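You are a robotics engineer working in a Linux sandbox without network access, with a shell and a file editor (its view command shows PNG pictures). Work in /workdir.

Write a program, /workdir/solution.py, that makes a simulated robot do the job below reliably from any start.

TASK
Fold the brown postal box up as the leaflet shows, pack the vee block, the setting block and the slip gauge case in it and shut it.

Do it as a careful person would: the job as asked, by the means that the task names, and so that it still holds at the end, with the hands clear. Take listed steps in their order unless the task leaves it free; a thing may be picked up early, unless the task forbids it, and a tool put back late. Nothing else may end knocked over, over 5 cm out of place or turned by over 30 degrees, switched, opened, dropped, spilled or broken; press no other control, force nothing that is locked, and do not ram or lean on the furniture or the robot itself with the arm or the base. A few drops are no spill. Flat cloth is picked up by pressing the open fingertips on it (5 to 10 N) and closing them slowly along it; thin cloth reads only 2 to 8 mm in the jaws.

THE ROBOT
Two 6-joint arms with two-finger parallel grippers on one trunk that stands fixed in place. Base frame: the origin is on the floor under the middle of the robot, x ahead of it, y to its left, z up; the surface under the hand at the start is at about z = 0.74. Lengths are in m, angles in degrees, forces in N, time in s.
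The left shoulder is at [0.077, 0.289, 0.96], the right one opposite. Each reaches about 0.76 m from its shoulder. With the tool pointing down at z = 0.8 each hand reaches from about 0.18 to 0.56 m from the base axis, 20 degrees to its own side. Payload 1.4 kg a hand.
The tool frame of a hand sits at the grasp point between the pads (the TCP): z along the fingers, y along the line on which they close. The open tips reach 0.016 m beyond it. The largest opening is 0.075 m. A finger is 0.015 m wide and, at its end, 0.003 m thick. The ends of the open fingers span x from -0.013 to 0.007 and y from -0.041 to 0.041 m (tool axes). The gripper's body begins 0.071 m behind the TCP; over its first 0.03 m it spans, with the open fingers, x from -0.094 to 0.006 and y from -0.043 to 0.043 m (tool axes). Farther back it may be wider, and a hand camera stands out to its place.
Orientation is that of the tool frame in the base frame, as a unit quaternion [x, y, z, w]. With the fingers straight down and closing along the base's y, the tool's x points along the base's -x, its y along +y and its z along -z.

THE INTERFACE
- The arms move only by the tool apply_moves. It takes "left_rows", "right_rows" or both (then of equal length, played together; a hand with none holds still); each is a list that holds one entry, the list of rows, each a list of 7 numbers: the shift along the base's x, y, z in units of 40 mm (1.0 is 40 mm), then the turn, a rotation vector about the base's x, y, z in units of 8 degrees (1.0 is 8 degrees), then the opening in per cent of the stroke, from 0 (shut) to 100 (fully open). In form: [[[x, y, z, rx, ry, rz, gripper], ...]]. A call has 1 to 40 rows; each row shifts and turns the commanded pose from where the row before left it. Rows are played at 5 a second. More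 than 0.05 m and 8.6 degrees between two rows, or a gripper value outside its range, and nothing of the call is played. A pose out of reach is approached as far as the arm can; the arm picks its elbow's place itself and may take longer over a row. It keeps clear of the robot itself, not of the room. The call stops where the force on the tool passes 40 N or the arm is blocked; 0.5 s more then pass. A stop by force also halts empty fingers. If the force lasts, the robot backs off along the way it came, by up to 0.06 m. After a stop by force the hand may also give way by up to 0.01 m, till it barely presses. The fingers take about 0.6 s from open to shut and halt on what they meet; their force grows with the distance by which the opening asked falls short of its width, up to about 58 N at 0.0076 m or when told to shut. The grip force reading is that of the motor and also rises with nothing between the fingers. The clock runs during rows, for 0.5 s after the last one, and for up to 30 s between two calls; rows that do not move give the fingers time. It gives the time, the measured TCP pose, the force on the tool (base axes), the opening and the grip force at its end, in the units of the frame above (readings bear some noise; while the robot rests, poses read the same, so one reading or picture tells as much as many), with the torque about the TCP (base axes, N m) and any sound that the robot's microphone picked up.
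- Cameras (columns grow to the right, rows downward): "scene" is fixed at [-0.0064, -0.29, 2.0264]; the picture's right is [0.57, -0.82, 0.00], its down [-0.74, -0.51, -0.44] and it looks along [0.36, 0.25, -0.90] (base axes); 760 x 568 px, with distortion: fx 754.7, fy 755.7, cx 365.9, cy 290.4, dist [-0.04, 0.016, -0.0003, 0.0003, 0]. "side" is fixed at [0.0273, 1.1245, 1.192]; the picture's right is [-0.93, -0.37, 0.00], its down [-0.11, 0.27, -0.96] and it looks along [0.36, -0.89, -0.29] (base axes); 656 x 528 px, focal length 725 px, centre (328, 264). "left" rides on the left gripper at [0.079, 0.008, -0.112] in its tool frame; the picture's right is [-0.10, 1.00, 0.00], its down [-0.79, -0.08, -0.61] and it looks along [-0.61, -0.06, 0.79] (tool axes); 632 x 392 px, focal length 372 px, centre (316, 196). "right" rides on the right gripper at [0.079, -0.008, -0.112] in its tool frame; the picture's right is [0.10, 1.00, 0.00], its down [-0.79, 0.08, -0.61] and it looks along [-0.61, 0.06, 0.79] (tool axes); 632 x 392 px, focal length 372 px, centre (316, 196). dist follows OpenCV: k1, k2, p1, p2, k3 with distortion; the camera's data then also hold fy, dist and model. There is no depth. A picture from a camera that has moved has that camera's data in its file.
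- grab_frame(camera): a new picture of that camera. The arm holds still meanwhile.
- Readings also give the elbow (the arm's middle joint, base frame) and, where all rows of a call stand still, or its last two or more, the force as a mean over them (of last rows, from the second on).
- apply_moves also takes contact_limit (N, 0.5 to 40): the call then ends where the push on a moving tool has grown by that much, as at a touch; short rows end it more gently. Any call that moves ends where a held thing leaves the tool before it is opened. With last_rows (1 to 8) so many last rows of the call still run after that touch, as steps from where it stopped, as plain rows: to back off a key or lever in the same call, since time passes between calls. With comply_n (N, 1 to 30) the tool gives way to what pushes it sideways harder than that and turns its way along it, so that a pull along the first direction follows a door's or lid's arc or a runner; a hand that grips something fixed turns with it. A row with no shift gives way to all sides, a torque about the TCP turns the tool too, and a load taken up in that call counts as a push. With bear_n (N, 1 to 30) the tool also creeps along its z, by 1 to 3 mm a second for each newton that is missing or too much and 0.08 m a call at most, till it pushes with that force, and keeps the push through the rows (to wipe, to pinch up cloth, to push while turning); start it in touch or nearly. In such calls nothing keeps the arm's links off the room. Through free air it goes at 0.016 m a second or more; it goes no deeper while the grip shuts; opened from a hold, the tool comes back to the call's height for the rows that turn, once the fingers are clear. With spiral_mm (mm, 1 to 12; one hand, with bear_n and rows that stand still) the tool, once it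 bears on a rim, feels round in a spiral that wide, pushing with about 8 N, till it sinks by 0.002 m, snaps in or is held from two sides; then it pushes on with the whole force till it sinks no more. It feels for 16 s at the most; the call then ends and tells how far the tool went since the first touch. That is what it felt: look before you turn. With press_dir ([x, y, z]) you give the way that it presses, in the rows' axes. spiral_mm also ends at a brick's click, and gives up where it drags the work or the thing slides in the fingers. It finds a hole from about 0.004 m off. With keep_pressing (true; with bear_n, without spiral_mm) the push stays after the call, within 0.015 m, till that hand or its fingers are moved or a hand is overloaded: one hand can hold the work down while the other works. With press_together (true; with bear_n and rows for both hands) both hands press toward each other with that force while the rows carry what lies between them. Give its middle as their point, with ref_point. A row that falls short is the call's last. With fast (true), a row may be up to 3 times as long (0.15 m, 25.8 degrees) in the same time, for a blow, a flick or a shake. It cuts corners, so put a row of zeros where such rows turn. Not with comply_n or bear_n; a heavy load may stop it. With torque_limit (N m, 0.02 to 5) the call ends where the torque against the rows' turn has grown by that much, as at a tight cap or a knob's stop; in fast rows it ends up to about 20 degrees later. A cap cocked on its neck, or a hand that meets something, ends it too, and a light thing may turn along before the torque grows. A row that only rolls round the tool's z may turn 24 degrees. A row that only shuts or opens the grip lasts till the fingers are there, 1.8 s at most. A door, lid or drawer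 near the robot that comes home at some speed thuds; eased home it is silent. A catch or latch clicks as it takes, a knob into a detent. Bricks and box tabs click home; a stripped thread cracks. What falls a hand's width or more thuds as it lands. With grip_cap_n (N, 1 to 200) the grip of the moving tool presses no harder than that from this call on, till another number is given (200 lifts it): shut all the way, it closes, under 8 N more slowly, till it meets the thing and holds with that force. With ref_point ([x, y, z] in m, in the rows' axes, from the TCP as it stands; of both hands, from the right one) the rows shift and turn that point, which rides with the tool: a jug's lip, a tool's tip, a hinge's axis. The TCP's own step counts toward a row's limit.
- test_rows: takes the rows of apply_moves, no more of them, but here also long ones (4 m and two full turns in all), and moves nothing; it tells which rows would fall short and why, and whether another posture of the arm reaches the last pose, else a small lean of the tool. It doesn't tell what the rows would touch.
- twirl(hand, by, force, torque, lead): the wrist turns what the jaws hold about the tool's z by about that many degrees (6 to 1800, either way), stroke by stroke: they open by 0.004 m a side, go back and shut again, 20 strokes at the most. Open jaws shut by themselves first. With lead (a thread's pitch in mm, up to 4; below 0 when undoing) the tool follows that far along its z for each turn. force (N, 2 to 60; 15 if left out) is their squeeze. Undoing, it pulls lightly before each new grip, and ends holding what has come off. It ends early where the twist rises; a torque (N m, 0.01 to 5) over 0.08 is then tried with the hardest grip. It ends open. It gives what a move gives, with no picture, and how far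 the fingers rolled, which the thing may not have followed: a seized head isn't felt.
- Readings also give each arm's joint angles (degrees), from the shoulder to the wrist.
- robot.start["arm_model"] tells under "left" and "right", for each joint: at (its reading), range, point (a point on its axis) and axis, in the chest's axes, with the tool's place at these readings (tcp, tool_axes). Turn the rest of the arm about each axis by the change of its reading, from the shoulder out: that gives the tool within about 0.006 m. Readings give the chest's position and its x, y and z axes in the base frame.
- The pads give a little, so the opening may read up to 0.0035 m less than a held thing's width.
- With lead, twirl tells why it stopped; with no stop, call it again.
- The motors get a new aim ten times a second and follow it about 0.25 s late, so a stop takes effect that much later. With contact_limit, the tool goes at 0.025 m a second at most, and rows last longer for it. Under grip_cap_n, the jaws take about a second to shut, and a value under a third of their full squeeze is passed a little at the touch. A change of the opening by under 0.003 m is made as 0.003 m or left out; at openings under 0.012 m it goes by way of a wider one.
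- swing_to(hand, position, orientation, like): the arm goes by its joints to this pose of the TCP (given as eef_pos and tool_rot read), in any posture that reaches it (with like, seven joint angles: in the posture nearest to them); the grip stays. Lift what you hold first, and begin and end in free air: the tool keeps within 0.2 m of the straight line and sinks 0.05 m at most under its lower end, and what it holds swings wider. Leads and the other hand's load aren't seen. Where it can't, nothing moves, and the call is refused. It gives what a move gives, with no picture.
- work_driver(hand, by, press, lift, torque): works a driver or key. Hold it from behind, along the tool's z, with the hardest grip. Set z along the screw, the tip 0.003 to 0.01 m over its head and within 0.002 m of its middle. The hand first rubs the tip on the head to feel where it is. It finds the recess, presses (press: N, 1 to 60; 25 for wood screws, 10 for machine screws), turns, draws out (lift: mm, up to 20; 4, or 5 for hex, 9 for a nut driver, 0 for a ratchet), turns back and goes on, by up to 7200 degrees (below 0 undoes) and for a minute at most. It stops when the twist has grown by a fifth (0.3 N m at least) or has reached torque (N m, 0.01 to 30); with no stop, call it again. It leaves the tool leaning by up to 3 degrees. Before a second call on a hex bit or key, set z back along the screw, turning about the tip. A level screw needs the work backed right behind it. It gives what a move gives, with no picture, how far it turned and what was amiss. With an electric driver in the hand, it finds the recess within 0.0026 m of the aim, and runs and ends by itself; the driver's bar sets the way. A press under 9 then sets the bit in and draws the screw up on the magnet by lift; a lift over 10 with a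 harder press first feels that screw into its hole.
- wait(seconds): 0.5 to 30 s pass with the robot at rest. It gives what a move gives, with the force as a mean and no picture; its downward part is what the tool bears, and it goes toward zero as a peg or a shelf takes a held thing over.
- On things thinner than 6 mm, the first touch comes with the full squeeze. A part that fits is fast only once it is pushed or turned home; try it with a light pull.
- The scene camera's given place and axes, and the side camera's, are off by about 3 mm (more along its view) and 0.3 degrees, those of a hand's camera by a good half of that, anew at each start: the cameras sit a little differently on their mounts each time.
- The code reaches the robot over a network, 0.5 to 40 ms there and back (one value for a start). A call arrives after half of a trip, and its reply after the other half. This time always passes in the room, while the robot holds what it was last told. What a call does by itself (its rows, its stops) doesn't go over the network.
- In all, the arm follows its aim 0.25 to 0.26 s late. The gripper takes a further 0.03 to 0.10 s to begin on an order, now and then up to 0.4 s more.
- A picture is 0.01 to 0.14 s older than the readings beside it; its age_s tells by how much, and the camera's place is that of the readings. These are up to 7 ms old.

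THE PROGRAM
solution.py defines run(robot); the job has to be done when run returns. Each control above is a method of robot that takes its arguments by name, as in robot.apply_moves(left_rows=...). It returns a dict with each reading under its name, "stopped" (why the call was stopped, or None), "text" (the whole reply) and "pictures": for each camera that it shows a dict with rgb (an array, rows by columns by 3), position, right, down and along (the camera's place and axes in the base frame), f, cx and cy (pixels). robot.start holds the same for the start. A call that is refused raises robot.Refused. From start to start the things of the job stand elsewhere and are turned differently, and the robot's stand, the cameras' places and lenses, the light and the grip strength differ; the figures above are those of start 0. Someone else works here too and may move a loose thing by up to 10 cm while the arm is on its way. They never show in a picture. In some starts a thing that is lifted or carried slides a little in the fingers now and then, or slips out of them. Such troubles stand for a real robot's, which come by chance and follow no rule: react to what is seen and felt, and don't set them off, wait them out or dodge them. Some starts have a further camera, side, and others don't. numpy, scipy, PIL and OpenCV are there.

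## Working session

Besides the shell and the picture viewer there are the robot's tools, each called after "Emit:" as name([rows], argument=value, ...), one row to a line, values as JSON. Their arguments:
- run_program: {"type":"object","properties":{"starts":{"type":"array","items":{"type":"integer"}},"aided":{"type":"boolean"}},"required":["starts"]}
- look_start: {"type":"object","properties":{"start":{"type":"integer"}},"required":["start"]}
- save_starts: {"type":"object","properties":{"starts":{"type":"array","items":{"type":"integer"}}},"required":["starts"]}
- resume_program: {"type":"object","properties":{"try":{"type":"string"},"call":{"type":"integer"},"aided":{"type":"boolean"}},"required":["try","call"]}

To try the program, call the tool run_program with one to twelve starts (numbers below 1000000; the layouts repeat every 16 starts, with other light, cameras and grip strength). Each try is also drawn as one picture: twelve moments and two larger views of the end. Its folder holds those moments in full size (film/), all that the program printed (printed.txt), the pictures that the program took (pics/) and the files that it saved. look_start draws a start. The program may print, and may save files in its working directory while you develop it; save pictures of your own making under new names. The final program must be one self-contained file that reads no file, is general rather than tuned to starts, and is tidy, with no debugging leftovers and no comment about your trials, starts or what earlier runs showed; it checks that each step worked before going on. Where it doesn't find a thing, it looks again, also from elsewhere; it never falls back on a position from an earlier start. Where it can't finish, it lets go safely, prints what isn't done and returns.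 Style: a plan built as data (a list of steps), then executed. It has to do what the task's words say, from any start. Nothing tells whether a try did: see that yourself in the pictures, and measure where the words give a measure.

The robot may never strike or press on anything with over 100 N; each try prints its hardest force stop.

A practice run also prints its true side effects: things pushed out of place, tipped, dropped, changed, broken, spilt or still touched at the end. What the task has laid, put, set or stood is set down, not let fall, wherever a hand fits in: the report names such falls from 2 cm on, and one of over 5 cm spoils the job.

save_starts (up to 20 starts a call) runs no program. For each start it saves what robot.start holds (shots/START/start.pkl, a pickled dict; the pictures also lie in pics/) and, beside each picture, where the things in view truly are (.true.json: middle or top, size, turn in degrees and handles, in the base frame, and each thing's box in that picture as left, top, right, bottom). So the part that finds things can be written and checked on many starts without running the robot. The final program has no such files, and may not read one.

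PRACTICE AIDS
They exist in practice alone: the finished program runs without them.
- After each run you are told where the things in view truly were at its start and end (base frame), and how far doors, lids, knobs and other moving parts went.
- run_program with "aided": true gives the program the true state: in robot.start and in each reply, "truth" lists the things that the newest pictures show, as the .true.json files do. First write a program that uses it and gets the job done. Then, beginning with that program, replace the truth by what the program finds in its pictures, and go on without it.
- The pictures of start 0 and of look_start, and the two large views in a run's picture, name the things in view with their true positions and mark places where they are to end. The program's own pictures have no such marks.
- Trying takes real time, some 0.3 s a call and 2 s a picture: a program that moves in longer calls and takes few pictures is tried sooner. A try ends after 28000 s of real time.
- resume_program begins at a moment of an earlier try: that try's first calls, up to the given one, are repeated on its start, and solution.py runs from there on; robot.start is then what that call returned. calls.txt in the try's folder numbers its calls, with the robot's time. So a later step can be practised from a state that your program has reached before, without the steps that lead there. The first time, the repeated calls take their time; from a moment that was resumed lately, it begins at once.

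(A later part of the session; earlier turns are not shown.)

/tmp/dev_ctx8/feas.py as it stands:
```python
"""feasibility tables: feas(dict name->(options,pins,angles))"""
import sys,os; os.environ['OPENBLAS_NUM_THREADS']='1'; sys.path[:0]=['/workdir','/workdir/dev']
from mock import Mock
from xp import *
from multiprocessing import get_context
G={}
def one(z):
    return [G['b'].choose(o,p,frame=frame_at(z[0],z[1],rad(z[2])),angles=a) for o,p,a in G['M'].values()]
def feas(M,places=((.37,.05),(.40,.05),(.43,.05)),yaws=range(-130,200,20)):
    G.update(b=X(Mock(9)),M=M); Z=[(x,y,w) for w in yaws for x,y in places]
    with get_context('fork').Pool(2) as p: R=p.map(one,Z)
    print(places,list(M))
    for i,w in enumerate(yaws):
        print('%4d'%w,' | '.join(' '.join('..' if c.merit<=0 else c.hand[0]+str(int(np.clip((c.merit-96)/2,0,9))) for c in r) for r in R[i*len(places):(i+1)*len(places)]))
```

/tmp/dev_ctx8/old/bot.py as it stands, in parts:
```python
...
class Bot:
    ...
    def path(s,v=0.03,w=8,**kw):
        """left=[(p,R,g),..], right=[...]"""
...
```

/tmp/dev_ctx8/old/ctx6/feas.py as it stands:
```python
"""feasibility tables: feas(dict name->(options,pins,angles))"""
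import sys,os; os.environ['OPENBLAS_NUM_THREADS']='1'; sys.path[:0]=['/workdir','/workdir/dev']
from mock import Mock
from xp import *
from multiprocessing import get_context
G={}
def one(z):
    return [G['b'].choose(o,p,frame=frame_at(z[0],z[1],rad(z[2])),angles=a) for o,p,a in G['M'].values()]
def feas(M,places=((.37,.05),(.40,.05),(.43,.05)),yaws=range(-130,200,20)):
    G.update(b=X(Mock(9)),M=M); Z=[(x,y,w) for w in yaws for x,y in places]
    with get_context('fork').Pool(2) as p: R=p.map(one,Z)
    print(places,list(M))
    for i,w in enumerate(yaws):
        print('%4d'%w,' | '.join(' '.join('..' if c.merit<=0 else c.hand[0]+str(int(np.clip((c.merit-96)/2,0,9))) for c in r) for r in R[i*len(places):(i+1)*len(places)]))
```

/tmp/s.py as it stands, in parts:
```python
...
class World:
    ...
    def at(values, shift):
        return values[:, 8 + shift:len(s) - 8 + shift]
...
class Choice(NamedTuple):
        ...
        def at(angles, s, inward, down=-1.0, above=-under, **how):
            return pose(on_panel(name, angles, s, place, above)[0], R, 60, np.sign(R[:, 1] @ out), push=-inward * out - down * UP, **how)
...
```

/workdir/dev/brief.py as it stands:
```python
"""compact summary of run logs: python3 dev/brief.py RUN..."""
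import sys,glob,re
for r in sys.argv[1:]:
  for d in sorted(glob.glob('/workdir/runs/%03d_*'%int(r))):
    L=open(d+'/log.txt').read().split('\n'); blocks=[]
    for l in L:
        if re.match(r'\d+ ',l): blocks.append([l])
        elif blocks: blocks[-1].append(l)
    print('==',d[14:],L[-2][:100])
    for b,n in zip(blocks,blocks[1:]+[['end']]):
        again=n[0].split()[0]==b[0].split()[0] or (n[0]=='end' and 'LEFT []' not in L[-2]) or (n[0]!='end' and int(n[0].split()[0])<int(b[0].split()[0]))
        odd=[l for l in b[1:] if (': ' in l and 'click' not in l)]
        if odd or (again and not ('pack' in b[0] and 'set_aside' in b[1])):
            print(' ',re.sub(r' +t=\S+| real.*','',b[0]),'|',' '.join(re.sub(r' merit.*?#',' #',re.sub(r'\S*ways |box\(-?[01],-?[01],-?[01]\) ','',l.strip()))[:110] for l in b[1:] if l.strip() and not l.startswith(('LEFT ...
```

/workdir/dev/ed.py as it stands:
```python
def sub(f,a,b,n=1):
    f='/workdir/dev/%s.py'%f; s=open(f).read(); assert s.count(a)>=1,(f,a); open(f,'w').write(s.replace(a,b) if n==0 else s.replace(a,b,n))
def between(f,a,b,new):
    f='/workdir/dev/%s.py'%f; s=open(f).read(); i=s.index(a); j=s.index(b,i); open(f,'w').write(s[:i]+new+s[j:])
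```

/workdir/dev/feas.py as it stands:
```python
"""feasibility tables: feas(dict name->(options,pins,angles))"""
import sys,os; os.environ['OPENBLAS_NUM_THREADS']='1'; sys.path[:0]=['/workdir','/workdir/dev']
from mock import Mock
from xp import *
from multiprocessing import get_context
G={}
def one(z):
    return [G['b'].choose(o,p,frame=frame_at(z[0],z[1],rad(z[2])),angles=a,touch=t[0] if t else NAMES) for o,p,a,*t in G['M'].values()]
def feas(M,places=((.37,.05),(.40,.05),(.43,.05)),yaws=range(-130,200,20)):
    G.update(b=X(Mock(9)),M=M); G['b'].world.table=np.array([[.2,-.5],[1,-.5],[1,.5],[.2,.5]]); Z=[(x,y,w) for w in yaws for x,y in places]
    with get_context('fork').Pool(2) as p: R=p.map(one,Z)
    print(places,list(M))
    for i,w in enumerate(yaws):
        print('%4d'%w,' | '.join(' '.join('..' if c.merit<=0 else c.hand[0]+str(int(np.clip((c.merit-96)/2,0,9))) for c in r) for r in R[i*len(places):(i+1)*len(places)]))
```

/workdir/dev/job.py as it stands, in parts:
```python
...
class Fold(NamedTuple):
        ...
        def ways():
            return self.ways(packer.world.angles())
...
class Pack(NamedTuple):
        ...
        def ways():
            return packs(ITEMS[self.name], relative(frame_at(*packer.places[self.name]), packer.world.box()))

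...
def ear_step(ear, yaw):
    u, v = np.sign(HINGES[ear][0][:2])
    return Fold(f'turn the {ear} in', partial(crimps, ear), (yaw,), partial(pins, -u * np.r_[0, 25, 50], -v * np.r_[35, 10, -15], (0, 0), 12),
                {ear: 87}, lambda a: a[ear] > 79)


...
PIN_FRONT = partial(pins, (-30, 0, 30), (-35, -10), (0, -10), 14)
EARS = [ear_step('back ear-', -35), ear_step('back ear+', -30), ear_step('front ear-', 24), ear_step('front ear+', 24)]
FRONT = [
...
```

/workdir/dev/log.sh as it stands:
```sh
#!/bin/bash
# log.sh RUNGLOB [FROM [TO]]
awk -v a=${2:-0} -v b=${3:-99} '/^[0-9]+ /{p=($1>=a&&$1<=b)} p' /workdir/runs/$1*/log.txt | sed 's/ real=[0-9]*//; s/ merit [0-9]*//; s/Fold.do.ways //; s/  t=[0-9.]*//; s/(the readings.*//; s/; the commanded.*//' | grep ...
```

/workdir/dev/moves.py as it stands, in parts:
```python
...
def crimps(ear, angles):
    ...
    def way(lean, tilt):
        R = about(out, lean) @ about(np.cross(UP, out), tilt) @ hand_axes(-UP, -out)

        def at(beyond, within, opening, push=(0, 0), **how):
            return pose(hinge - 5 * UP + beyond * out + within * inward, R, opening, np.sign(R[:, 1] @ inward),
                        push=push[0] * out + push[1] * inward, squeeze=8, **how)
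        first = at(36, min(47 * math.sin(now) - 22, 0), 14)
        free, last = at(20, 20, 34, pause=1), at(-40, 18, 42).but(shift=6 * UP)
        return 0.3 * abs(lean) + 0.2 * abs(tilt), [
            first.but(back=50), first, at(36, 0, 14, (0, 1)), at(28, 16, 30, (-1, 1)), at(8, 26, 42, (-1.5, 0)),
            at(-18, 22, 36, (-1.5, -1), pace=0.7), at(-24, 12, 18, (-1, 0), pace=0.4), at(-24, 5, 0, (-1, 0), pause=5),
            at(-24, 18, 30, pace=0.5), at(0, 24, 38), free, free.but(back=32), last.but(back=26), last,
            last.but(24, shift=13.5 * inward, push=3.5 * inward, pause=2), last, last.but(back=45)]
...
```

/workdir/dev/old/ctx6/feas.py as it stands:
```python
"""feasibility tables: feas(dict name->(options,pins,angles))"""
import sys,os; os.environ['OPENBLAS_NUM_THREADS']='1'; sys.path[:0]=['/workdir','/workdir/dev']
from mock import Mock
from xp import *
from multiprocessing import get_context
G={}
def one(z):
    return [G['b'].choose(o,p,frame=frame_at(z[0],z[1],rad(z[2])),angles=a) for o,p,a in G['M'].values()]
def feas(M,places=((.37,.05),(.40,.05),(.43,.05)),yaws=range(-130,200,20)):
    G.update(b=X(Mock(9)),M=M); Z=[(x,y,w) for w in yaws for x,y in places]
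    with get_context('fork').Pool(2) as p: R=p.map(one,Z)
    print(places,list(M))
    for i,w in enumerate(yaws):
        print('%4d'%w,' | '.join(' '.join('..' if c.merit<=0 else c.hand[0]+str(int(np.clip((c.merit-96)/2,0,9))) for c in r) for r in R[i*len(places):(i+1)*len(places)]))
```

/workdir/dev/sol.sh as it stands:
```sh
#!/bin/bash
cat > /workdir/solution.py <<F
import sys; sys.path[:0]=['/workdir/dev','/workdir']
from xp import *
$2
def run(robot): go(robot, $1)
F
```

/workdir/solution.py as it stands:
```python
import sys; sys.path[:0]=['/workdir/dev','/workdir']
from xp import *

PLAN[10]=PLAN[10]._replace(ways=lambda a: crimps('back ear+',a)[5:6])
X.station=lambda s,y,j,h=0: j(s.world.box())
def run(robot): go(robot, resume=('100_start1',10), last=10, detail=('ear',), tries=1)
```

```bash
cd /workdir && ls runs | tail -1; dev/log.sh $(ls runs | tail -1)
```

```text
108_start1
10 turn the back ear+ in call=234
  right room 7 (joints 7) #0 (384,46,-34)
   (0,-10,7) l d(-5,0,-4) F(0,0,0) g0 box(-1,1,0) s-=91 s+=91 fe-=-40 fe+=-25 be-=86 be+=-41
   (0,-10,3) l d(-7,-2,-2) F(1,1,-13) g0 R(0,-1,19) box(-1,1,0) 
   (139,79,60) r d(0,3,-0) F(0,0,0) g14 box(0,1,0) 
   (139,104,16) r d(0,-2,-4) F(0,0,1) g14 box(0,1,0) 
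   (88,104,16) r d(-1,-3,-5) F(-1,-1,1) g14 box(0,1,0) s+=107 be+=6
   (81,96,16) r d(12,0,1) F(-3,-1,0) g30 box(-1,1,0) 
   (77,76,16) r d(22,6,8) F(-3,-2,-0) g42 box(-1,1,0) 
   (78,50,16) r d(21,1,5) F(-2,-2,-0) g36 box(-1,1,0) s+=109 be+=-8
   (79,44,16) r d(12,1,2) F(-2,-2,0) g18 box(-1,1,0) s+=105
   (77,44,16) r d(6,-2,-0) F(-1,-1,0) g0 box(-1,1,0) s+=102
   (79,44,16) r d(16,-1,2) F(-2,0,0) g30 box(-1,1,0) s+=112
   (77,68,16) r d(18,-5,3) F(-2,2,-1) g38 box(-1,1,0) s+=118
   (79,88,16) r d(16,-7,2) F(-2,2,-1) g35 box(-1,1,0) s+=114 be+=4
   (79,72,44) r d(10,0,-1) F(-1,0,1) g35 box(-1,1,0) s+=111 be+=-8
   (85,15,45) r d(-1,-2,-5) F(0,0,1) g42 box(-1,1,0) s+=94
   (85,28,22) r d(0,-2,-4) F(0,0,1) g42 box(-1,1,0) 
   (71,28,22) r d(-6,-5,-8) F(-3,0,2) g25 box(-1,1,0) s+=106
   (85,28,22) r d(4,1,1) F(0,0,-0) g42 box(-1,1,0) s+=94
   (85,6,61) r d(1,0,-2) F(0,0,1) g42 box(-1,1,0) 
   (0,-10,7) l d(0,-1,-0) F(0,0,-0) g0 box(-1,1,0) 
   (0,-10,53) l d(2,-1,1) F(0,0,-0) g0 box(-1,1,0) 
    => i82 box(0,0,0) s+=94 be+=-8 peak 20
LEFT ['turn the back ear+ in'] t=536
```

```bash
cd /workdir && python3 - <<'E'
import sys; sys.path[:0]=['dev']
from ed import *
sub('moves',"""        first = at(36, min(47 * math.sin(now) - 22, 0), 14)
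""","""        far = 36 + 0.4 * max(-tilt, 0)
        first = at(far, min(47 * math.sin(now) - 22, 0), 14)
""")
sub('moves',"at(36, 0, 14, (0, 1)), at(28, 16, 30, (-1, 1)), at(8, 26, 42, (-1.5, 0)),","at(far, 0, 14, (0, 1)), at(far - 8, 16, 30, (-1, 1)), at(far / 2 - 10, 26, 42, (-1.5, 0)),")
E
```

```text
(no output)
```

Emit:
resume_program(try="100_start1", call=234, aided=true)

```text
start 1: the program ran to its end; ended at 503 s after 10 calls; force stops 0; side effects: none; picture: runs/109_start1/film.png
truly, at the start (base frame, m): brown postal box middle [0.343, 0.082, 0.741], turned 138.0 degrees; vee block middle [0.474, 0.008, 0.752], turned 50.0 degrees; brown postal box inside top [0.342, 0.08, 0.743], turned 138.0 degrees; setting block middle [0.447, -0.17, 0.75], turned 129.0 degrees; slip gauge case middle [0.571, -0.044, 0.751], turned 41.0 degrees; brown postal box left lid wing middle [0.291, -0.112, 0.741], turned to 0.0 degrees (shut 90.0, open 0.0); brown postal box right side middle [0.268, 0.149, 0.741], turned to 0.0 degrees (shut 90.0, open 0.0); brown postal box left back ear middle [0.358, -0.052, 0.741], turned to 0.0 degrees (shut 90.0, open 0.0); brown postal box right front ear middle [0.329, 0.217, 0.741], turned to 0.0 degrees (shut 90.0, open 0.0); brown postal box front wall middle [0.403, 0.149, 0.741], turned to -0.0 degrees (shut 90.0, open 0.0); brown postal box right back ear middle [0.208, 0.082, 0.741], turned to 0.0 degrees (shut 90.0, open 0.0); brown postal box lid middle [0.225, -0.05, 0.741], turned to -0.0 degrees (shut 90.0, open 0.0); brown postal box back wall middle [0.282, 0.014, 0.741], turned to -0.0 degrees (shut 90.0, open 0.0); brown postal box wall top middle [0.418, 0.166, 0.741], turned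 to 0.0 degrees (shut 90.0, open 0.0); brown postal box lid flap middle [0.171, -0.11, 0.741], turned to -0.0 degrees (shut 90.0, open 0.0); brown postal box inner wall middle [0.433, 0.182, 0.741], turned to 0.0 degrees (shut 90.0, open 0.0)
truly, at the end (base frame, m): brown postal box middle [0.384, 0.048, 0.742], turned -34.0 degrees; vee block middle [0.535, -0.2, 0.752], turned 102.0 degrees; brown postal box inside top [0.385, 0.049, 0.743], turned -34.0 degrees; setting block middle [0.43, -0.216, 0.75], turned -168.0 degrees; slip gauge case middle [0.604, -0.121, 0.751], turned 17.0 degrees; brown postal box left lid wing middle [0.409, 0.247, 0.742], turned to 0.1 degrees (shut 90.0, open 0.0); box leaflet middle [0.606, 0.417, 0.873], turned -43.0 degrees; brown postal box inner wall middle [0.307, -0.064, 0.742], turned to -0.0 degrees (shut 90.0, open 0.0); brown postal box right front ear middle [0.409, -0.078, 0.76], turned to -25.1 degrees (shut 90.0, open 0.0); brown postal box left back ear middle [0.374, 0.139, 0.76], turned to 85.6 degrees (shut 90.0, open 0.0); brown postal box lid flap middle [0.529, 0.26, 0.742], turned to -0.0 degrees (shut 90.0, open 0.0); brown postal box wall top middle [0.32, -0.046, 0.742], turned to -0.0 degrees (shut 90.0, open 0.0); brown postal box lid middle [0.483, 0.193, 0.742], turned to -0.0 degrees (shut 90.0, open 0.0); brown postal box front wall middle [0.332, -0.027, 0.742], turned to 0.4 degrees (shut 90.0, open 0.0); brown postal box left side middle [0.317, 0.093, 0.761], turned to 91.1 degrees (shut 90.0, open 0.0); brown postal box back wall middle [0.435, 0.123, 0.742], turned to 0.0 degrees (shut 90.0, open 0.0)
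truly, parts that move: brown postal box left lid wing turns from 90 (shut) to 0 (open) degrees: 0 at the start, 0 to 0.1 on the way, 0.1 at the end; brown postal box right side turns from 90 (shut) to 0 (open) degrees: 0 at the start, 0 to 0 on the way, 0 at the end; brown postal box left back ear turns from 90 (shut) to 0 (open) degrees: 0 at the start, 0 to 85.6 on the way, 85.6 at the end; brown postal box right front ear turns from 90 (shut) to 0 (open) degrees: 0 at the start, -25.1 to 0 on the way, -25.1 at the end; brown postal box front wall turns from 90 (shut) to 0 (open) degrees: -0 at the start, -0 to 0.4 on the way, 0.4 at the end; brown postal box right back ear turns from 90 (shut) to 0 (open) degrees: 0 at the start, 0 to 0 on the way, 0 at the end; brown postal box lid turns from 90 (shut) to 0 (open) degrees: -0 at the start, -0 to -0 on the way, -0 at the end; brown postal box back wall turns from 90 (shut) to 0 (open) degrees: -0 at the start, -0 to -0 on the way, 0 at the end
left: ['turn the back ear+ in']
```

```bash
cd /workdir && dev/log.sh $(ls runs | tail -1) | head -14; dev/log.sh $(ls runs | tail -1) | tail -2; dev/sol.sh ""
```

```text
10 turn the back ear+ in call=234
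  right room -1-1 (joints) #0 (384,46,-34)
turn the back ear+ in: the hands have no room
   (116,-341,221) r d(-1,-2,-1) F(0,0,0) g75 box(-1,1,0) s-=91 s+=91 fe-=-40 fe+=-25 be-=86 be+=-41
   (118,-353,273) r d(1,-1,-1) F(0,0,1) g75 box(-1,1,0) 
   (-257,241,220) l d(-2,0,0) F(0,0,-0) g74 box(-1,1,0) 
    => i81 box(0,0,-0) peak 5
LEFT ['turn the back ear+ in'] t=503
    => i81 box(0,0,-0) peak 5
LEFT ['turn the back ear+ in'] t=503
```

```bash
cd /workdir && cat > /tmp/f.py <<'E'
import sys; sys.path[:0]=['/workdir/dev']
from feas import *
A={n:0 for n in CREASES}; A.update({'side-':88,'side+':88,**{n:-25 for n in CREASES if 'ear' in n}})
P=((.37,.05),(.40,.05),(.43,.05),(.40,.11),(.40,-.01))
s=EARS[1]; feas({s.what:(s.ways(A),s.pin(),A)},places=P,yaws=(-45,-35,-25,-15))
s=EARS[3]; feas({s.what:(s.ways(A),s.pin(),A)},places=P,yaws=(15,25,35,45))
E
time python3 /tmp/f.py
```

```text
((0.37, 0.05), (0.4, 0.05), (0.43, 0.05), (0.4, 0.11), (0.4, -0.01)) ['turn the back ear+ in']
 -45 r3 | l0 | l0 | l2 | r3
 -35 l1 | l2 | l0 | l3 | r3
 -25 l3 | l4 | l1 | l4 | l3
 -15 l6 | l3 | l4 | l4 | l1
((0.37, 0.05), (0.4, 0.05), (0.43, 0.05), (0.4, 0.11), (0.4, -0.01)) ['turn the front ear+ in']
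  15 l3 | l1 | l0 | l3 | r2
  25 l3 | l3 | l1 | l3 | r4
  35 l3 | l3 | l0 | l3 | l0
  45 l5 | l3 | l3 | l4 | l3
real	0m23.305s
user	0m41.378s
sys	0m3.071s
```

```bash
cd /workdir && python3 - <<'E'
import sys; sys.path[:0]=['dev']
from ed import *
sub('job',"ear_step('back ear-', -35), ear_step('back ear+', -30)","ear_step('back ear-', -24), ear_step('back ear+', -24)")
E
cat solution.py
```

```text
import sys; sys.path[:0]=['/workdir/dev','/workdir']
from xp import *

def run(robot): go(robot, )
```

Emit:
run_program(starts=[2,10,15,8,9,11], aided=true)

```text
start 2: the program ran to its end; ended at 1207 s after 513 calls; force stops 2, the hardest at 49 N; side effects: none; picture: runs/110_start2/film.png
truly, at the start (base frame, m): brown postal box middle [0.536, 0.079, 0.741], turned 134.0 degrees; vee block middle [0.641, -0.194, 0.752], turned 4.0 degrees; brown postal box inside top [0.535, 0.078, 0.743], turned 134.0 degrees; setting block middle [0.576, -0.113, 0.75], turned 121.0 degrees; slip gauge case middle [0.718, -0.002, 0.751], turned 96.0 degrees; brown postal box right back ear middle [0.402, 0.088, 0.741], turned to 0.0 degrees (shut 90.0, open 0.0); brown postal box lid flap middle [0.352, -0.101, 0.741], turned to -0.0 degrees (shut 90.0, open 0.0); brown postal box right lid wing middle [0.345, 0.019, 0.741], turned to 0.0 degrees (shut 90.0, open 0.0); brown postal box right side middle [0.466, 0.151, 0.741], turned to 0.0 degrees (shut 90.0, open 0.0); brown postal box lid middle [0.41, -0.044, 0.741], turned to -0.0 degrees (shut 90.0, open 0.0); brown postal box left lid wing middle [0.472, -0.111, 0.741], turned to 0.0 degrees (shut 90.0, open 0.0); brown postal box back wall middle [0.471, 0.016, 0.741], turned to -0.0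 degrees (shut 90.0, open 0.0); brown postal box right front ear middle [0.532, 0.215, 0.741], turned to -0.0 degrees (shut 90.0, open 0.0); brown postal box left back ear middle [0.542, -0.056, 0.741], turned to 0.0 degrees (shut 90.0, open 0.0); brown postal box front wall middle [0.601, 0.142, 0.741], turned to -0.0 degrees (shut 90.0, open 0.0); brown postal box wall top middle [0.617, 0.158, 0.741], turned to -0.0 degrees (shut 90.0, open 0.0)
truly, at the end (base frame, m): brown postal box middle [0.397, 0.07, 0.742], turned 26.0 degrees; vee block middle [0.641, -0.194, 0.752], turned 4.0 degrees; brown postal box inside top [0.396, 0.072, 0.743], turned 26.0 degrees; setting block middle [0.576, -0.113, 0.75], turned 121.0 degrees; slip gauge case middle [0.718, -0.002, 0.751], turned 96.0 degrees; brown postal box lid flap middle [0.283, 0.302, 0.742], turned to 0.0 degrees (shut 90.0, open 0.0); brown postal box right lid wing middle [0.4, 0.271, 0.742], turned to 0.0 degrees (shut 90.0, open 0.0); brown postal box lid middle [0.319, 0.229, 0.742], turned to -0.2 degrees (shut 90.0, open 0.0); brown postal box left lid wing middle [0.236, 0.191, 0.742], turned to 0.0 degrees (shut 90.0, open 0.0); brown postal box right back ear middle [0.42, 0.16, 0.761], turned to 83.5 degrees (shut 90.0, open 0.0); brown postal box back wall middle [0.357, 0.152, 0.742], turned to 0.2 degrees (shut 90.0, open 0.0); brown postal box left back ear middle [0.312, 0.108, 0.76], turned to 82.4 degrees (shut 90.0, open 0.0); brown postal box left front ear middle [0.375, -0.017, 0.76], turned to 87.2 degrees (shut 90.0, open 0.0); brown postal box wall top middle [0.439, -0.016, 0.775], turned to 12.1 degrees (shut 90.0, open 0.0); brown postal box inner wall middle [0.433, -0.004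, 0.789], turned to 79.7 degrees (shut 90.0, open 0.0); brown postal box right side middle [0.47, 0.106, 0.761], turned to 89.4 degrees (shut 90.0, open 0.0)
truly, parts that move: brown postal box right back ear turns from 90 (shut) to 0 (open) degrees: 0 at the start, -48.1 to 83.9 on the way, 83.5 at the end; brown postal box lid flap turns from 90 (shut) to 0 (open) degrees: -0 at the start, -0 to -0 on the way, 0 at the end; brown postal box right lid wing turns from 90 (shut) to 0 (open) degrees: 0 at the start, 0 to 0 on the way, 0 at the end; brown postal box right side turns from 90 (shut) to 0 (open) degrees: 0 at the start, 0 to 155 on the way, 89.4 at the end; brown postal box lid turns from 90 (shut) to 0 (open) degrees: -0 at the start, -0.3 to 0.3 on the way, -0.2 at the end; brown postal box left lid wing turns from 90 (shut) to 0 (open) degrees: 0 at the start, 0 to 0 on the way, 0 at the end; brown postal box back wall turns from 90 (shut) to 0 (open) degrees: -0 at the start, -0.1 to 12.9 on the way, 0.2 at the end; brown postal box right front ear turns from 90 (shut) to 0 (open) degrees: -0 at the start, -50.2 to 92.7 on the way, 86.3 at the end
left: ['roll the inner wall over']

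start 10: the program ran to its end; ended at 427 s after 208 calls; force stops 0; side effects: none; picture: runs/110_start10/film.png
truly, at the start (base frame, m): brown postal box middle [0.454, 0.24, 0.741], turned -18.0 degrees; vee block middle [0.722, 0.026, 0.752], turned 140.0 degrees; brown postal box inside top [0.455, 0.242, 0.743], turned -18.0 degrees; setting block middle [0.466, -0.09, 0.75], turned 66.0 degrees; slip gauge case middle [0.558, 0.012, 0.751], turned 5.0 degrees; brown postal box left front ear middle [0.33, 0.184, 0.741], turned to 0.0 degrees (shut 90.0, open 0.0); brown postal box left side middle [0.358, 0.271, 0.741], turned to 0.0 degrees (shut 90.0, open 0.0); brown postal box front wall middle [0.426, 0.154, 0.741], turned to -0.0 degrees (shut 90.0, open 0.0); brown postal box wall top middle [0.419, 0.132, 0.741], turned to 0.0 degrees (shut 90.0, open 0.0); brown postal box left back ear middle [0.387, 0.357, 0.741], turned to 0.0 degrees (shut 90.0, open 0.0); brown postal box inner wall middle [0.412, 0.112, 0.741], turned to 0.0 degrees (shut 90.0, open 0.0); brown postal box back wall middle [0.482, 0.326, 0.741], turned to -0.0 degrees (shut 90.0, open 0.0); brown postal box right front ear middle [0.521, 0.122, 0.741], turned to 0.0 degrees (shut 90.0, open 0.0); brown postal box right side middle [0.55, 0.209, 0.741], turned to 0.0 degrees (shut 90.0, open 0.0); brown postal box left lid wing middle [0.423, 0.438, 0.741], turned to 0.0 degrees (shut 90.0, open 0.0); brown postal box lid middle [0.509, 0.408, 0.741], turned to 0.0 degrees (shut 90.0, open 0.0)
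truly, at the end (base frame, m): brown postal box middle [0.389, 0.135, 0.742], turned -53.0 degrees; vee block middle [0.722, 0.026, 0.752], turned 140.0 degrees; brown postal box inside top [0.391, 0.136, 0.743], turned -53.0 degrees; setting block middle [0.466, -0.09, 0.75], turned 66.0 degrees; slip gauge case middle [0.558, 0.012, 0.751], turned 5.0 degrees; brown postal box left back ear middle [0.409, 0.259, 0.76], turned to -12.5 degrees (shut 90.0, open 0.0); brown postal box left side middle [0.34, 0.201, 0.761], turned to 88.1 degrees (shut 90.0, open 0.0); brown postal box left lid wing middle [0.478, 0.315, 0.742], turned to 0.0 degrees (shut 90.0, open 0.0); brown postal box left front ear middle [0.262, 0.16, 0.76], turned to -34.0 degrees (shut 90.0, open 0.0); brown postal box back wall middle [0.462, 0.19, 0.742], turned to -0.0 degrees (shut 90.0, open 0.0); brown postal box lid middle [0.531, 0.241, 0.742], turned to 0.1 degrees (shut 90.0, open 0.0); brown postal box lid flap middle [0.596, 0.289, 0.742], turned to -0.0 degrees (shut 90.0, open 0.0); brown postal box front wall middle [0.316, 0.081, 0.742], turned to 0.1 degrees (shut 90.0, open 0.0); brown postal box right front ear middle [0.378, 0.002, 0.754], turned to 31.0 degrees (shut 90.0, open 0.0); brown postal box wall top middle [0.298, 0.068, 0.742], turned to -0.0 degrees (shut 90.0, open 0.0); brown postal box inner wall middle [0.281, 0.055, 0.742], turned to -0.0 degrees (shut 90.0, open 0.0)
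truly, parts that move: brown postal box left front ear turns from 90 (shut) to 0 (open) degrees: 0 at the start, -44.8 to 0 on the way, -34 at the end; brown postal box left side turns from 90 (shut) to 0 (open) degrees: 0 at the start, -0.8 to 154.2 on the way, 88.1 at the end; brown postal box front wall turns from 90 (shut) to 0 (open) degrees: -0 at the start, -0 to 0.1 on the way, 0.1 at the end; brown postal box wall top turns from 90 (shut) to 0 (open) degrees: 0 at the start, 0 to 0 on the way, -0 at the end; brown postal box left back ear turns from 90 (shut) to 0 (open) degrees: 0 at the start, -47.9 to 78.9 on the way, -12.5 at the end; brown postal box inner wall turns from 90 (shut) to 0 (open) degrees: 0 at the start, 0 to 0 on the way, -0 at the end; brown postal box back wall turns from 90 (shut) to 0 (open) degrees: -0 at the start, -0.1 to 0.1 on the way, -0 at the end; brown postal box right front ear turns from 90 (shut) to 0 (open) degrees: 0 at the start, 0 to 32.5 on the way, 31 at the end
left: ['lift the front ear+']

start 15: the program ran to its end; ended at 1090 s after 506 calls; force stops 1, the hardest at 40 N; side effects: none; picture: runs/110_start15/film.png
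truly, at the start (base frame, m): brown postal box middle [0.428, 0.008, 0.741], turned -45.0 degrees; vee block middle [0.608, -0.138, 0.752], turned -61.0 degrees; brown postal box inside top [0.429, 0.009, 0.743], turned -45.0 degrees; setting block middle [0.703, -0.279, 0.75], turned 60.0 degrees; slip gauge case middle [0.664, -0.053, 0.751], turned 60.0 degrees; brown postal box left side middle [0.357, 0.08, 0.741], turned to 0.0 degrees (shut 90.0, open 0.0); brown postal box left front ear middle [0.292, 0.015, 0.741], turned to 0.0 degrees (shut 90.0, open 0.0); brown postal box inner wall middle [0.332, -0.087, 0.741], turned to -0.0 degrees (shut 90.0, open 0.0); brown postal box right front ear middle [0.434, -0.128, 0.741], turned to 0.0 degrees (shut 90.0, open 0.0); brown postal box left back ear middle [0.422, 0.143, 0.741], turned to 0.0 degrees (shut 90.0, open 0.0); brown postal box wall top middle [0.348, -0.071, 0.741], turned to -0.0 degrees (shut 90.0, open 0.0); brown postal box front wall middle [0.364, -0.056, 0.741], turned to -0.0 degrees (shut 90.0, open 0.0); brown postal box back wall middle [0.493, 0.072, 0.741], turned to -0.0 degrees (shut 90.0, open 0.0); brown postal box right side middle [0.499, -0.063, 0.741], turned to 0.0 degrees (shut 90.0, open 0.0); brown postal box left lid wing middle [0.491, 0.199, 0.741], turned to 0.0 degrees (shut 90.0, open 0.0); brown postal box lid middle [0.554, 0.132, 0.741], turned to -0.0 degrees (shut 90.0, open 0.0)
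truly, at the end (base frame, m): brown postal box middle [0.464, 0.07, 0.741], turned -14.0 degrees; vee block middle [0.495, 0.035, 0.755], turned -103.0 degrees; brown postal box inside top [0.464, 0.072, 0.743], turned -14.0 degrees; setting block middle [0.426, 0.049, 0.753], turned -13.0 degrees; slip gauge case middle [0.475, 0.104, 0.754], turned -12.0 degrees; brown postal box left back ear middle [0.421, 0.15, 0.76], turned to 89.9 degrees (shut 90.0, open 0.0); brown postal box back wall middle [0.481, 0.14, 0.761], turned to 88.2 degrees (shut 90.0, open 0.0); brown postal box left lid wing middle [0.39, 0.092, 0.762], turned to 93.3 degrees (shut 90.0, open 0.0); brown postal box left side middle [0.384, 0.089, 0.761], turned to 89.5 degrees (shut 90.0, open 0.0); brown postal box wall top middle [0.447, 0.003, 0.779], turned to 89.8 degrees (shut 90.0, open 0.0); brown postal box lid middle [0.465, 0.076, 0.776], turned to 94.6 degrees (shut 90.0, open 0.0); brown postal box left front ear middle [0.391, 0.017, 0.761], turned to 89.5 degrees (shut 90.0, open 0.0); brown postal box front wall middle [0.447, 0.0, 0.761], turned to 89.2 degrees (shut 90.0, open 0.0); brown postal box right back ear middle [0.538, 0.122, 0.76], turned to 91.3 degrees (shut 90.0, open 0.0); brown postal box inner wall middle [0.448, 0.007, 0.761], turned to 89.1 degrees (shut 90.0, open 0.0); brown postal box lid flap middle [0.449, 0.011, 0.758], turned to 85.0 degrees (shut 90.0, open 0.0)
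truly, parts that move: brown postal box left side turns from 90 (shut) to 0 (open) degrees: 0 at the start, 0 to 151.8 on the way, 89.5 at the end; brown postal box left front ear turns from 90 (shut) to 0 (open) degrees: 0 at the start, -37.4 to 89.7 on the way, 89.5 at the end; brown postal box inner wall turns from 90 (shut) to 0 (open) degrees: -0 at the start, -0 to 110.7 on the way, 89.1 at the end; brown postal box right front ear turns from 90 (shut) to 0 (open) degrees: 0 at the start, -66.4 to 89.5 on the way, 89.5 at the end; brown postal box left back ear turns from 90 (shut) to 0 (open) degrees: 0 at the start, -41 to 89.9 on the way, 89.9 at the end; brown postal box wall top turns from 90 (shut) to 0 (open) degrees: -0 at the start, -0 to 96.5 on the way, 89.8 at the end; brown postal box front wall turns from 90 (shut) to 0 (open) degrees: -0 at the start, -0 to 90 on the way, 89.2 at the end; brown postal box back wall turns from 90 (shut) to 0 (open) degrees: -0 at the start, -0.1 to 90.7 on the way, 88.2 at the end
left: []

start 8: the program ran to its end; ended at 1235 s after 574 calls; force stops 1, the hardest at 40 N; side effects: none; picture: runs/110_start8/film.png
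truly, at the start (base frame, m): brown postal box middle [0.4, 0.185, 0.741], turned 11.0 degrees; vee block middle [0.441, -0.069, 0.752], turned -178.0 degrees; brown postal box inside top [0.4, 0.187, 0.743], turned 11.0 degrees; setting block middle [0.628, 0.003, 0.75], turned -154.0 degrees; slip gauge case middle [0.62, 0.161, 0.751], turned 163.0 degrees; brown postal box left side middle [0.301, 0.166, 0.741], turned to 0.0 degrees (shut 90.0, open 0.0); brown postal box left back ear middle [0.284, 0.255, 0.741], turned to 0.0 degrees (shut 90.0, open 0.0); brown postal box back wall middle [0.383, 0.274, 0.741], turned to -0.0 degrees (shut 90.0, open 0.0); brown postal box left front ear middle [0.318, 0.076, 0.741], turned to 0.0 degrees (shut 90.0, open 0.0); brown postal box front wall middle [0.417, 0.096, 0.741], turned to -0.0 degrees (shut 90.0, open 0.0); brown postal box left lid wing middle [0.277, 0.344, 0.741], turned to 0.0 degrees (shut 90.0, open 0.0); brown postal box lid middle [0.367, 0.358, 0.741], turned to 0.0 degrees (shut 90.0, open 0.0); brown postal box wall top middle [0.421, 0.074, 0.741], turned to 0.0 degrees (shut 90.0, open 0.0); brown postal box right side middle [0.499, 0.204, 0.741], turned to 0.0 degrees (shut 90.0, open 0.0); brown postal box inner wall middle [0.425, 0.052, 0.741], turned to 0.0 degrees (shut 90.0, open 0.0); brown postal box right back ear middle [0.482, 0.292, 0.741], turned to 0.0 degrees (shut 90.0, open 0.0)
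truly, at the end (base frame, m): brown postal box middle [0.397, 0.104, 0.741], turned -12.0 degrees; vee block middle [0.424, 0.07, 0.755], turned 79.0 degrees; brown postal box inside top [0.397, 0.106, 0.743], turned -12.0 degrees; setting block middle [0.358, 0.082, 0.753], turned 168.0 degrees; slip gauge case middle [0.401, 0.141, 0.754], turned 169.0 degrees; brown postal box left back ear middle [0.353, 0.183, 0.76], turned to 89.2 degrees (shut 90.0, open 0.0); box leaflet middle [0.582, 0.471, 0.873], turned -46.0 degrees; brown postal box back wall middle [0.412, 0.175, 0.761], turned to 86.9 degrees (shut 90.0, open 0.0); brown postal box left lid wing middle [0.323, 0.125, 0.762], turned to 91.5 degrees (shut 90.0, open 0.0); brown postal box left side middle [0.317, 0.121, 0.761], turned to 89.6 degrees (shut 90.0, open 0.0); brown postal box lid middle [0.399, 0.111, 0.776], turned to 95.9 degrees (shut 90.0, open 0.0); brown postal box right back ear middle [0.47, 0.159, 0.76], turned to 89.2 degrees (shut 90.0, open 0.0); brown postal box right lid wing middle [0.473, 0.093, 0.762], turned to 92.0 degrees (shut 90.0, open 0.0); brown postal box left front ear middle [0.326, 0.049, 0.76], turned to 89.5 degrees (shut 90.0, open 0.0); brown postal box right side middle [0.477, 0.087, 0.761], turned to 89.8 degrees (shut 90.0, open 0.0); brown postal box wall top middle [0.383, 0.037, 0.779], turned to 90.1 degrees (shut 90.0, open 0.0)
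truly, parts that move: brown postal box left side turns from 90 (shut) to 0 (open) degrees: 0 at the start, -0.4 to 156.9 on the way, 89.6 at the end; brown postal box left back ear turns from 90 (shut) to 0 (open) degrees: 0 at the start, -56.3 to 89.2 on the way, 89.2 at the end; brown postal box back wall turns from 90 (shut) to 0 (open) degrees: -0 at the start, -0.1 to 90.7 on the way, 86.9 at the end; brown postal box left front ear turns from 90 (shut) to 0 (open) degrees: 0 at the start, -53.9 to 92.8 on the way, 89.5 at the end; brown postal box front wall turns from 90 (shut) to 0 (open) degrees: -0 at the start, -0 to 90.7 on the way, 89.2 at the end; brown postal box left lid wing turns from 90 (shut) to 0 (open) degrees: 0 at the start, -0.1 to 171.6 on the way, 91.5 at the end; brown postal box lid turns from 90 (shut) to 0 (open) degrees: 0 at the start, -0.6 to 95.9 on the way, 95.9 at the end; brown postal box wall top turns from 90 (shut) to 0 (open) degrees: 0 at the start, 0 to 97.2 on the way, 90.1 at the end
left: []

start 9: the program ran to its end; ended at 1106 s after 506 calls; force stops 0; side effects: none; picture: runs/110_start9/film.png
truly, at the start (base frame, m): brown postal box middle [0.35, 0.055, 0.741], turned -30.0 degrees; vee block middle [0.491, -0.073, 0.752], turned 108.0 degrees; brown postal box inside top [0.351, 0.057, 0.743], turned -30.0 degrees; setting block middle [0.622, -0.153, 0.75], turned 74.0 degrees; slip gauge case middle [0.582, -0.021, 0.751], turned 125.0 degrees; brown postal box left side middle [0.263, 0.106, 0.741], turned to 0.0 degrees (shut 90.0, open 0.0); brown postal box left back ear middle [0.308, 0.184, 0.741], turned to 0.0 degrees (shut 90.0, open 0.0); brown postal box back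 wall middle [0.395, 0.134, 0.741], turned to -0.0 degrees (shut 90.0, open 0.0); brown postal box left front ear middle [0.217, 0.027, 0.741], turned to -0.0 degrees (shut 90.0, open 0.0); brown postal box front wall middle [0.304, -0.023, 0.741], turned to -0.0 degrees (shut 90.0, open 0.0); brown postal box wall top middle [0.293, -0.042, 0.741], turned to -0.0 degrees (shut 90.0, open 0.0); brown postal box left lid wing middle [0.361, 0.256, 0.741], turned to 0.0 degrees (shut 90.0, open 0.0); brown postal box lid middle [0.439, 0.208, 0.741], turned to -0.0 degrees (shut 90.0, open 0.0); brown postal box right side middle [0.437, 0.005, 0.741], turned to 0.0 degrees (shut 90.0, open 0.0); brown postal box inner wall middle [0.282, -0.061, 0.741], turned to -0.0 degrees (shut 90.0, open 0.0); brown postal box right back ear middle [0.482, 0.083, 0.741], turned to 0.0 degrees (shut 90.0, open 0.0)
truly, at the end (base frame, m): brown postal box middle [0.396, 0.135, 0.741], turned 2.0 degrees; vee block middle [0.429, 0.112, 0.755], turned 94.0 degrees; brown postal box inside top [0.396, 0.136, 0.743], turned 2.0 degrees; setting block middle [0.363, 0.105, 0.753], turned 3.0 degrees; slip gauge case middle [0.39, 0.172, 0.754], turned -178.0 degrees; brown postal box left back ear middle [0.333, 0.2, 0.76], turned to 89.2 degrees (shut 90.0, open 0.0); brown postal box back wall middle [0.393, 0.207, 0.761], turned to 86.7 degrees (shut 90.0, open 0.0); brown postal box right back ear middle [0.453, 0.205, 0.76], turned to 89.2 degrees (shut 90.0, open 0.0); brown postal box lid middle [0.395, 0.142, 0.778], turned to 94.2 degrees (shut 90.0, open 0.0); brown postal box left lid wing middle [0.318, 0.136, 0.764], turned to 89.7 degrees (shut 90.0, open 0.0); brown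 postal box left side middle [0.314, 0.131, 0.761], turned to 89.9 degrees (shut 90.0, open 0.0); brown postal box right lid wing middle [0.472, 0.143, 0.764], turned to 92.0 degrees (shut 90.0, open 0.0); brown postal box right side middle [0.477, 0.138, 0.761], turned to 89.5 degrees (shut 90.0, open 0.0); brown postal box wall top middle [0.399, 0.066, 0.779], turned to 89.7 degrees (shut 90.0, open 0.0); brown postal box lid flap middle [0.398, 0.074, 0.762], turned to 85.0 degrees (shut 90.0, open 0.0); brown postal box left front ear middle [0.341, 0.064, 0.76], turned to 89.5 degrees (shut 90.0, open 0.0)
truly, parts that move: brown postal box left side turns from 90 (shut) to 0 (open) degrees: 0 at the start, -0.8 to 151.8 on the way, 89.9 at the end; brown postal box left back ear turns from 90 (shut) to 0 (open) degrees: 0 at the start, -39.3 to 89.2 on the way, 89.2 at the end; brown postal box back wall turns from 90 (shut) to 0 (open) degrees: -0 at the start, -0.3 to 90.7 on the way, 86.7 at the end; brown postal box left front ear turns from 90 (shut) to 0 (open) degrees: -0 at the start, -35.9 to 89.8 on the way, 89.5 at the end; brown postal box front wall turns from 90 (shut) to 0 (open) degrees: -0 at the start, -0.1 to 89.9 on the way, 89.2 at the end; brown postal box wall top turns from 90 (shut) to 0 (open) degrees: -0 at the start, -0 to 96.9 on the way, 89.7 at the end; brown postal box left lid wing turns from 90 (shut) to 0 (open) degrees: 0 at the start, 0 to 172 on the way, 89.7 at the end; brown postal box lid turns from 90 (shut) to 0 (open) degrees: -0 at the start, -0.4 to 94.2 on the way, 94.2 at the end
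left: []

start 11: the program ran to its end; ended at 1035 s after 478 calls; force stops 0; side effects: none; picture: runs/110_start11/film.png
truly, at the start (base frame, m): brown postal box middle [0.358, 0.062, 0.741], turned -75.0 degrees; vee block middle [0.449, -0.068, 0.752], turned 95.0 degrees; brown postal box inside top [0.36, 0.063, 0.743], turned -75.0 degrees; setting block middle [0.509, -0.147, 0.75], turned 166.0 degrees; slip gauge case middle [0.603, -0.093, 0.751], turned 35.0 degrees; brown postal box left side middle [0.332, 0.159, 0.741], turned to 0.0 degrees (shut 90.0, open 0.0); brown postal box left front ear middle [0.244, 0.135, 0.741], turned to 0.0 degrees (shut 90.0, open 0.0); brown postal box front wall middle [0.271, 0.038, 0.741], turned to -0.0 degrees (shut 90.0, open 0.0); brown postal box wall top middle [0.249, 0.033, 0.741], turned to 0.0 degrees (shut 90.0, open 0.0); brown postal box left back ear middle [0.419, 0.182, 0.741], turned to 0.0 degrees (shut 90.0, open 0.0); brown postal box inner wall middle [0.228, 0.027, 0.741], turned to 0.0 degrees (shut 90.0, open 0.0); brown postal box right front ear middle [0.296, -0.059, 0.741], turned to 0.0 degrees (shut 90.0, open 0.0); brown postal box back wall middle [0.446, 0.086, 0.741], turned to -0.0 degrees (shut 90.0, open 0.0); brown postal box right side middle [0.385, -0.035, 0.741], turned to 0.0 degrees (shut 90.0, open 0.0); brown postal box right back ear middle [0.471, -0.011, 0.741], turned to 0.0 degrees (shut 90.0, open 0.0); brown postal box left lid wing middle [0.507, 0.197, 0.741], turned to 0.0 degrees (shut 90.0, open 0.0)
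truly, at the end (base frame, m): brown postal box middle [0.401, 0.067, 0.741], turned -14.0 degrees; vee block middle [0.43, 0.032, 0.755], turned 76.0 degrees; brown postal box inside top [0.401, 0.069, 0.743], turned -14.0 degrees; setting block middle [0.364, 0.048, 0.753], turned 166.0 degrees; slip gauge case middle [0.408, 0.095, 0.754], turned -14.0 degrees; brown postal box left back ear middle [0.36, 0.148, 0.76], turned to 89.2 degrees (shut 90.0, open 0.0); brown postal box back wall middle [0.419, 0.137, 0.761], turned to 86.8 degrees (shut 90.0, open 0.0); brown postal box left lid wing middle [0.328, 0.091, 0.763], turned to 92.0 degrees (shut 90.0, open 0.0); brown postal box left side middle [0.322, 0.087, 0.761], turned to 89.6 degrees (shut 90.0, open 0.0); brown postal box wall top middle [0.384, 0.001, 0.779], turned to 91.7 degrees (shut 90.0, open 0.0); brown postal box lid middle [0.402, 0.074, 0.777], turned to 95.3 degrees (shut 90.0, open 0.0); brown postal box right back ear middle [0.476, 0.119, 0.76], turned to 89.2 degrees (shut 90.0, open 0.0); brown postal box front wall middle [0.383, -0.003, 0.761], turned to 89.2 degrees (shut 90.0, open 0.0); brown postal box left front ear middle [0.327, 0.015, 0.76], turned to 89.5 degrees (shut 90.0, open 0.0); brown postal box inner wall middle [0.385, 0.004, 0.761], turned to 87.2 degrees (shut 90.0, open 0.0); brown postal box lid flap middle [0.386, 0.009, 0.76], turned to 84.0 degrees (shut 90.0, open 0.0)
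truly, parts that move: brown postal box left side turns from 90 (shut) to 0 (open) degrees: 0 at the start, 0 to 156.8 on the way, 89.6 at the end; brown postal box left front ear turns from 90 (shut) to 0 (open) degrees: 0 at the start, -53.1 to 89.5 on the way, 89.5 at the end; brown postal box front wall turns from 90 (shut) to 0 (open) degrees: -0 at the start, -0 to 90 on the way, 89.2 at the end; brown postal box wall top turns from 90 (shut) to 0 (open) degrees: 0 at the start, 0 to 96.8 on the way, 91.7 at the end; brown postal box left back ear turns from 90 (shut) to 0 (open) degrees: 0 at the start, -55.6 to 90 on the way, 89.2 at the end; brown postal box inner wall turns from 90 (shut) to 0 (open) degrees: 0 at the start, 0 to 110.5 on the way, 87.2 at the end; brown postal box right front ear turns from 90 (shut) to 0 (open) degrees: 0 at the start, -66.7 to 89.5 on the way, 89.5 at the end; brown postal box back wall turns from 90 (shut) to 0 (open) degrees: -0 at the start, -0.2 to 90.7 on the way, 86.8 at the end
left: []
```

```bash
cd /workdir; python3 dev/brief.py 110 | cut -c1-420
```

```text
== 110_start10 LEFT ['lift the front ear+'] t=427 real=467
  5 lift the front ear+ call=95 | right room 15 #14 (383,143,-54) sight v41 corr (3,7,2) => i42 fe+=32 peak 25
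  5 lift the front ear+ call=110 | right room 17 #15 (384,143,-54) sight v45 corr (1,6,2) => i46 peak 24
  5 lift the front ear+ call=124 | right room 17 #15 (384,143,-54) sight v49 corr (1,5,1) => i50 peak 24
  5 lift the front ear+ call=138 | right room 15 #19 (385,143,-54) sight v53 corr (1,5,1) => i54 peak 24
  5 lift the front ear+ call=152 | right room 17 #14 (385,143,-54) sight v57 corr (2,4,1) => i58 peak 25
  5 lift the front ear+ call=166 | right room 17 #10 (385,143,-54) sight v61 corr (1,4,1) => i62 peak 25
  5 lift the front ear+ call=180 | right room 17 #14 (385,144,-54) sight v65 corr (1,3,0) => i66 peak 24
  5 lift the front ear+ call=194 | right room 18 #11 (385,144,-54) sight v69 corr (1,4,1) => i70 peak 24
== 110_start11 LEFT [] t=1035 real=1242
  25 pack the vee block call=386 | move_box.by_grip left room 32 #14 (406,98,27) => i141 peak 7 | err w-+21 right vee block room 21 #32 (401,70,-13) sight v145 corr (3,-1,1) pack the vee block: the fingers did not close on the item => i146 peak 6 | err w-+21
== 110_start15 LEFT [] t=1090 real=1275
  15 bend its top over call=223 | right room 13 #4 (408,71,23) bend its top over: stopped in row 37 (right hand): the force on the tool passed its limit at 40 N (the reading => i87 box(0,-5,1) fr=51 tp=49 in=25 peak 23 | err tp+6 in-7
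  26 pack the setting block call=386 | shifts.by_push right setting block room 19 #91 (461,69,-13) (90,110) (704,-277,61) -> (680,-267,63)
  26 pack the setting block call=395 | shifts.by_push right setting block room 29 #111 (461,69,-13) (90,110) (681,-265,64) -> (655,-255,66)
  26 pack the setting block call=404 | shifts.by_push right setting block room 17 #85 (461,69,-13) (90,110) (656,-253,66) -> (619,-239,63)
  26 pack the setting block call=413 | shifts.by_grip right setting block room 9 #37 (461,69,-13) (618,-237,65) -> (521,-162,16)
  27 pack the slip gauge case call=452 | shifts.by_push left slip gauge case room 9 #55 (462,69,-13) sight v156 corr (0,-4,0) (180,110) (663,-54,61) -> (615,-156,59)
  27 pack the slip gauge case call=461 | shifts.by_grip right slip gauge case room 17 #37 (462,69,-13) sight v159 corr (0,0,3) (614,-153,59) -> (525,-161,16)
== 110_start2 LEFT ['roll the inner wall over'] t=1207 real=1418
  1 lift the back ear- call=25 | move_box.by_touch left room 15 #74 (531,80,134) => i17 box(-2,-2,8) peak 11 right room 23 #14 (403,110,142) => i21 be-=27 peak 24
  16 roll the inner wall over call=271 | right room 16 #6 (405,69,24) roll the inner wall over: the fingers did not close on the card => i105 tp=18 in=80 peak 23 | err tp+23 in-21
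  16 roll the inner wall over call=289 | right room 16 #6 (405,69,24) roll the inner wall over: the fingers did not close on the card => i109 box(-1,-2,-0) peak 26 | err tp+25 in-23
  16 roll the inner wall over call=309 | right room 16 #6 (405,68,24) roll the inner wall over: stopped in row 2 (left hand): the force on the tool passed its limit at 49 N (the re => i113 box(-3,0,-2) tp=11 peak 27
  16 roll the inner wall over call=335 | right room 16 #6 (402,66,21) roll the inner wall over: the fingers did not close on the card => i117 tp=15 peak 24 | err fe--21 fr-5 tp+75 in-79
  11 turn the front ear- in call=356 | right room 4 #7 (401,66,22) sight v120 corr (4,3,-0) => i121 box(0,2,-1) fr=44 tp=22 peak 18 | err fe--12
  16 roll the inner wall over call=380 | right room 9 #12 (398,72,18) => i129 box(3,2,1) peak 26 | err fe--32 tp+12 in-8
  16 roll the inner wall over call=423 | right room 17 #1 (407,70,40) => i142 box(-5,-5,-4) fr=52 peak 26 | err tp-8 in+7
  16 roll the inner wall over call=450 | right room 17 #7 (406,63,36) roll the inner wall over: stopped in row 8 (left hand): the force on the tool passed its limit at 40 N (the re => i146 box(0,3,-1) tp=13 peak 25 | err fe--35 tp-11 in+10
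  16 roll the inner wall over call=488 | right room 17 #7 (392,73,28) => i154 tp=12 peak 27 | err fe--25 tp-19 in+17
== 110_start8 LEFT [] t=1235 real=1418
  1 lift the back ear- call=25 | left room 17 #16 (399,189,11) => i16 peak 24 | err be-+5
  1 lift the back ear- call=40 | left room 16 #16 (400,190,11) => i20 peak 25
  1 lift the back ear- call=54 | left room 18 #20 (400,190,11) sight v23 corr (3,1,0) => i24 peak 25 | err be-+5
  1 lift the back ear- call=68 | left room 18 #20 (400,190,11) => i28 peak 25 | err be-+5
  15 bend its top over call=323 | right room 19 #4 (410,69,23) bend its top over: stopped in row 35 (right hand): the force on the tool passed its limit at 40 N (the reading => i114 s-=90 fe-=87 fr=51 tp=51 in=22 peak 21
  25 pack the vee block call=453 | move_box.by_grip left room 32 #14 (414,95,27) => i155 box(1,-2,1) peak 7 right vee block room 18 #40 (400,108,-13) pack the vee block: the fingers did not close on the item => i160 peak 8
  26 pack the setting block call=494 | shifts.by_push left setting block room 24 #11 (400,110,-13) (195,110) (632,8,26) -> (598,-18,-163)
  26 pack the setting block call=503 | shifts.by_push right setting block room 31 #111 (400,110,-13) sight v173 corr (2,-3,-1) (210,110) (602,-14,17) -> (579,-38,-157)
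  27 pack the slip gauge case call=534 | shifts.by_push left slip gauge case room 17 #89 (398,108,-11) (180,70) (665,105,-18) -> (594,120,164)
== 110_start9 LEFT [] t=1106 real=1295
  1 lift the back ear- call=25 | move_box.by_touch left room 31 #0 (354,56,-30) => i17 box(2,-11,1) peak 6 left room 20 #12 (396,140,-29) sight v20 corr (1,3,-1) => i21 be-=45 peak 25
  20 turn the wing- in call=327 | move_box.by_grip left room 25 #14 (404,157,15) => i122 box(4,1,0) peak 5 left room 15 #89 (443,93,20) => i126 box(25,-4,9) w-=56 peak 20
  26 pack the setting block call=437 | shifts.by_push right setting block room 19 #127 (399,135,3) sight v162 corr (-2,-3,1) (90,110) (624,-150,75) -> (584,-141,81)
  27 pack the slip gauge case call=470 | shifts.by_push right slip gauge case room 22 #105 (399,135,3) (90,110) (587,-18,126) -> (492,-81,125)
```

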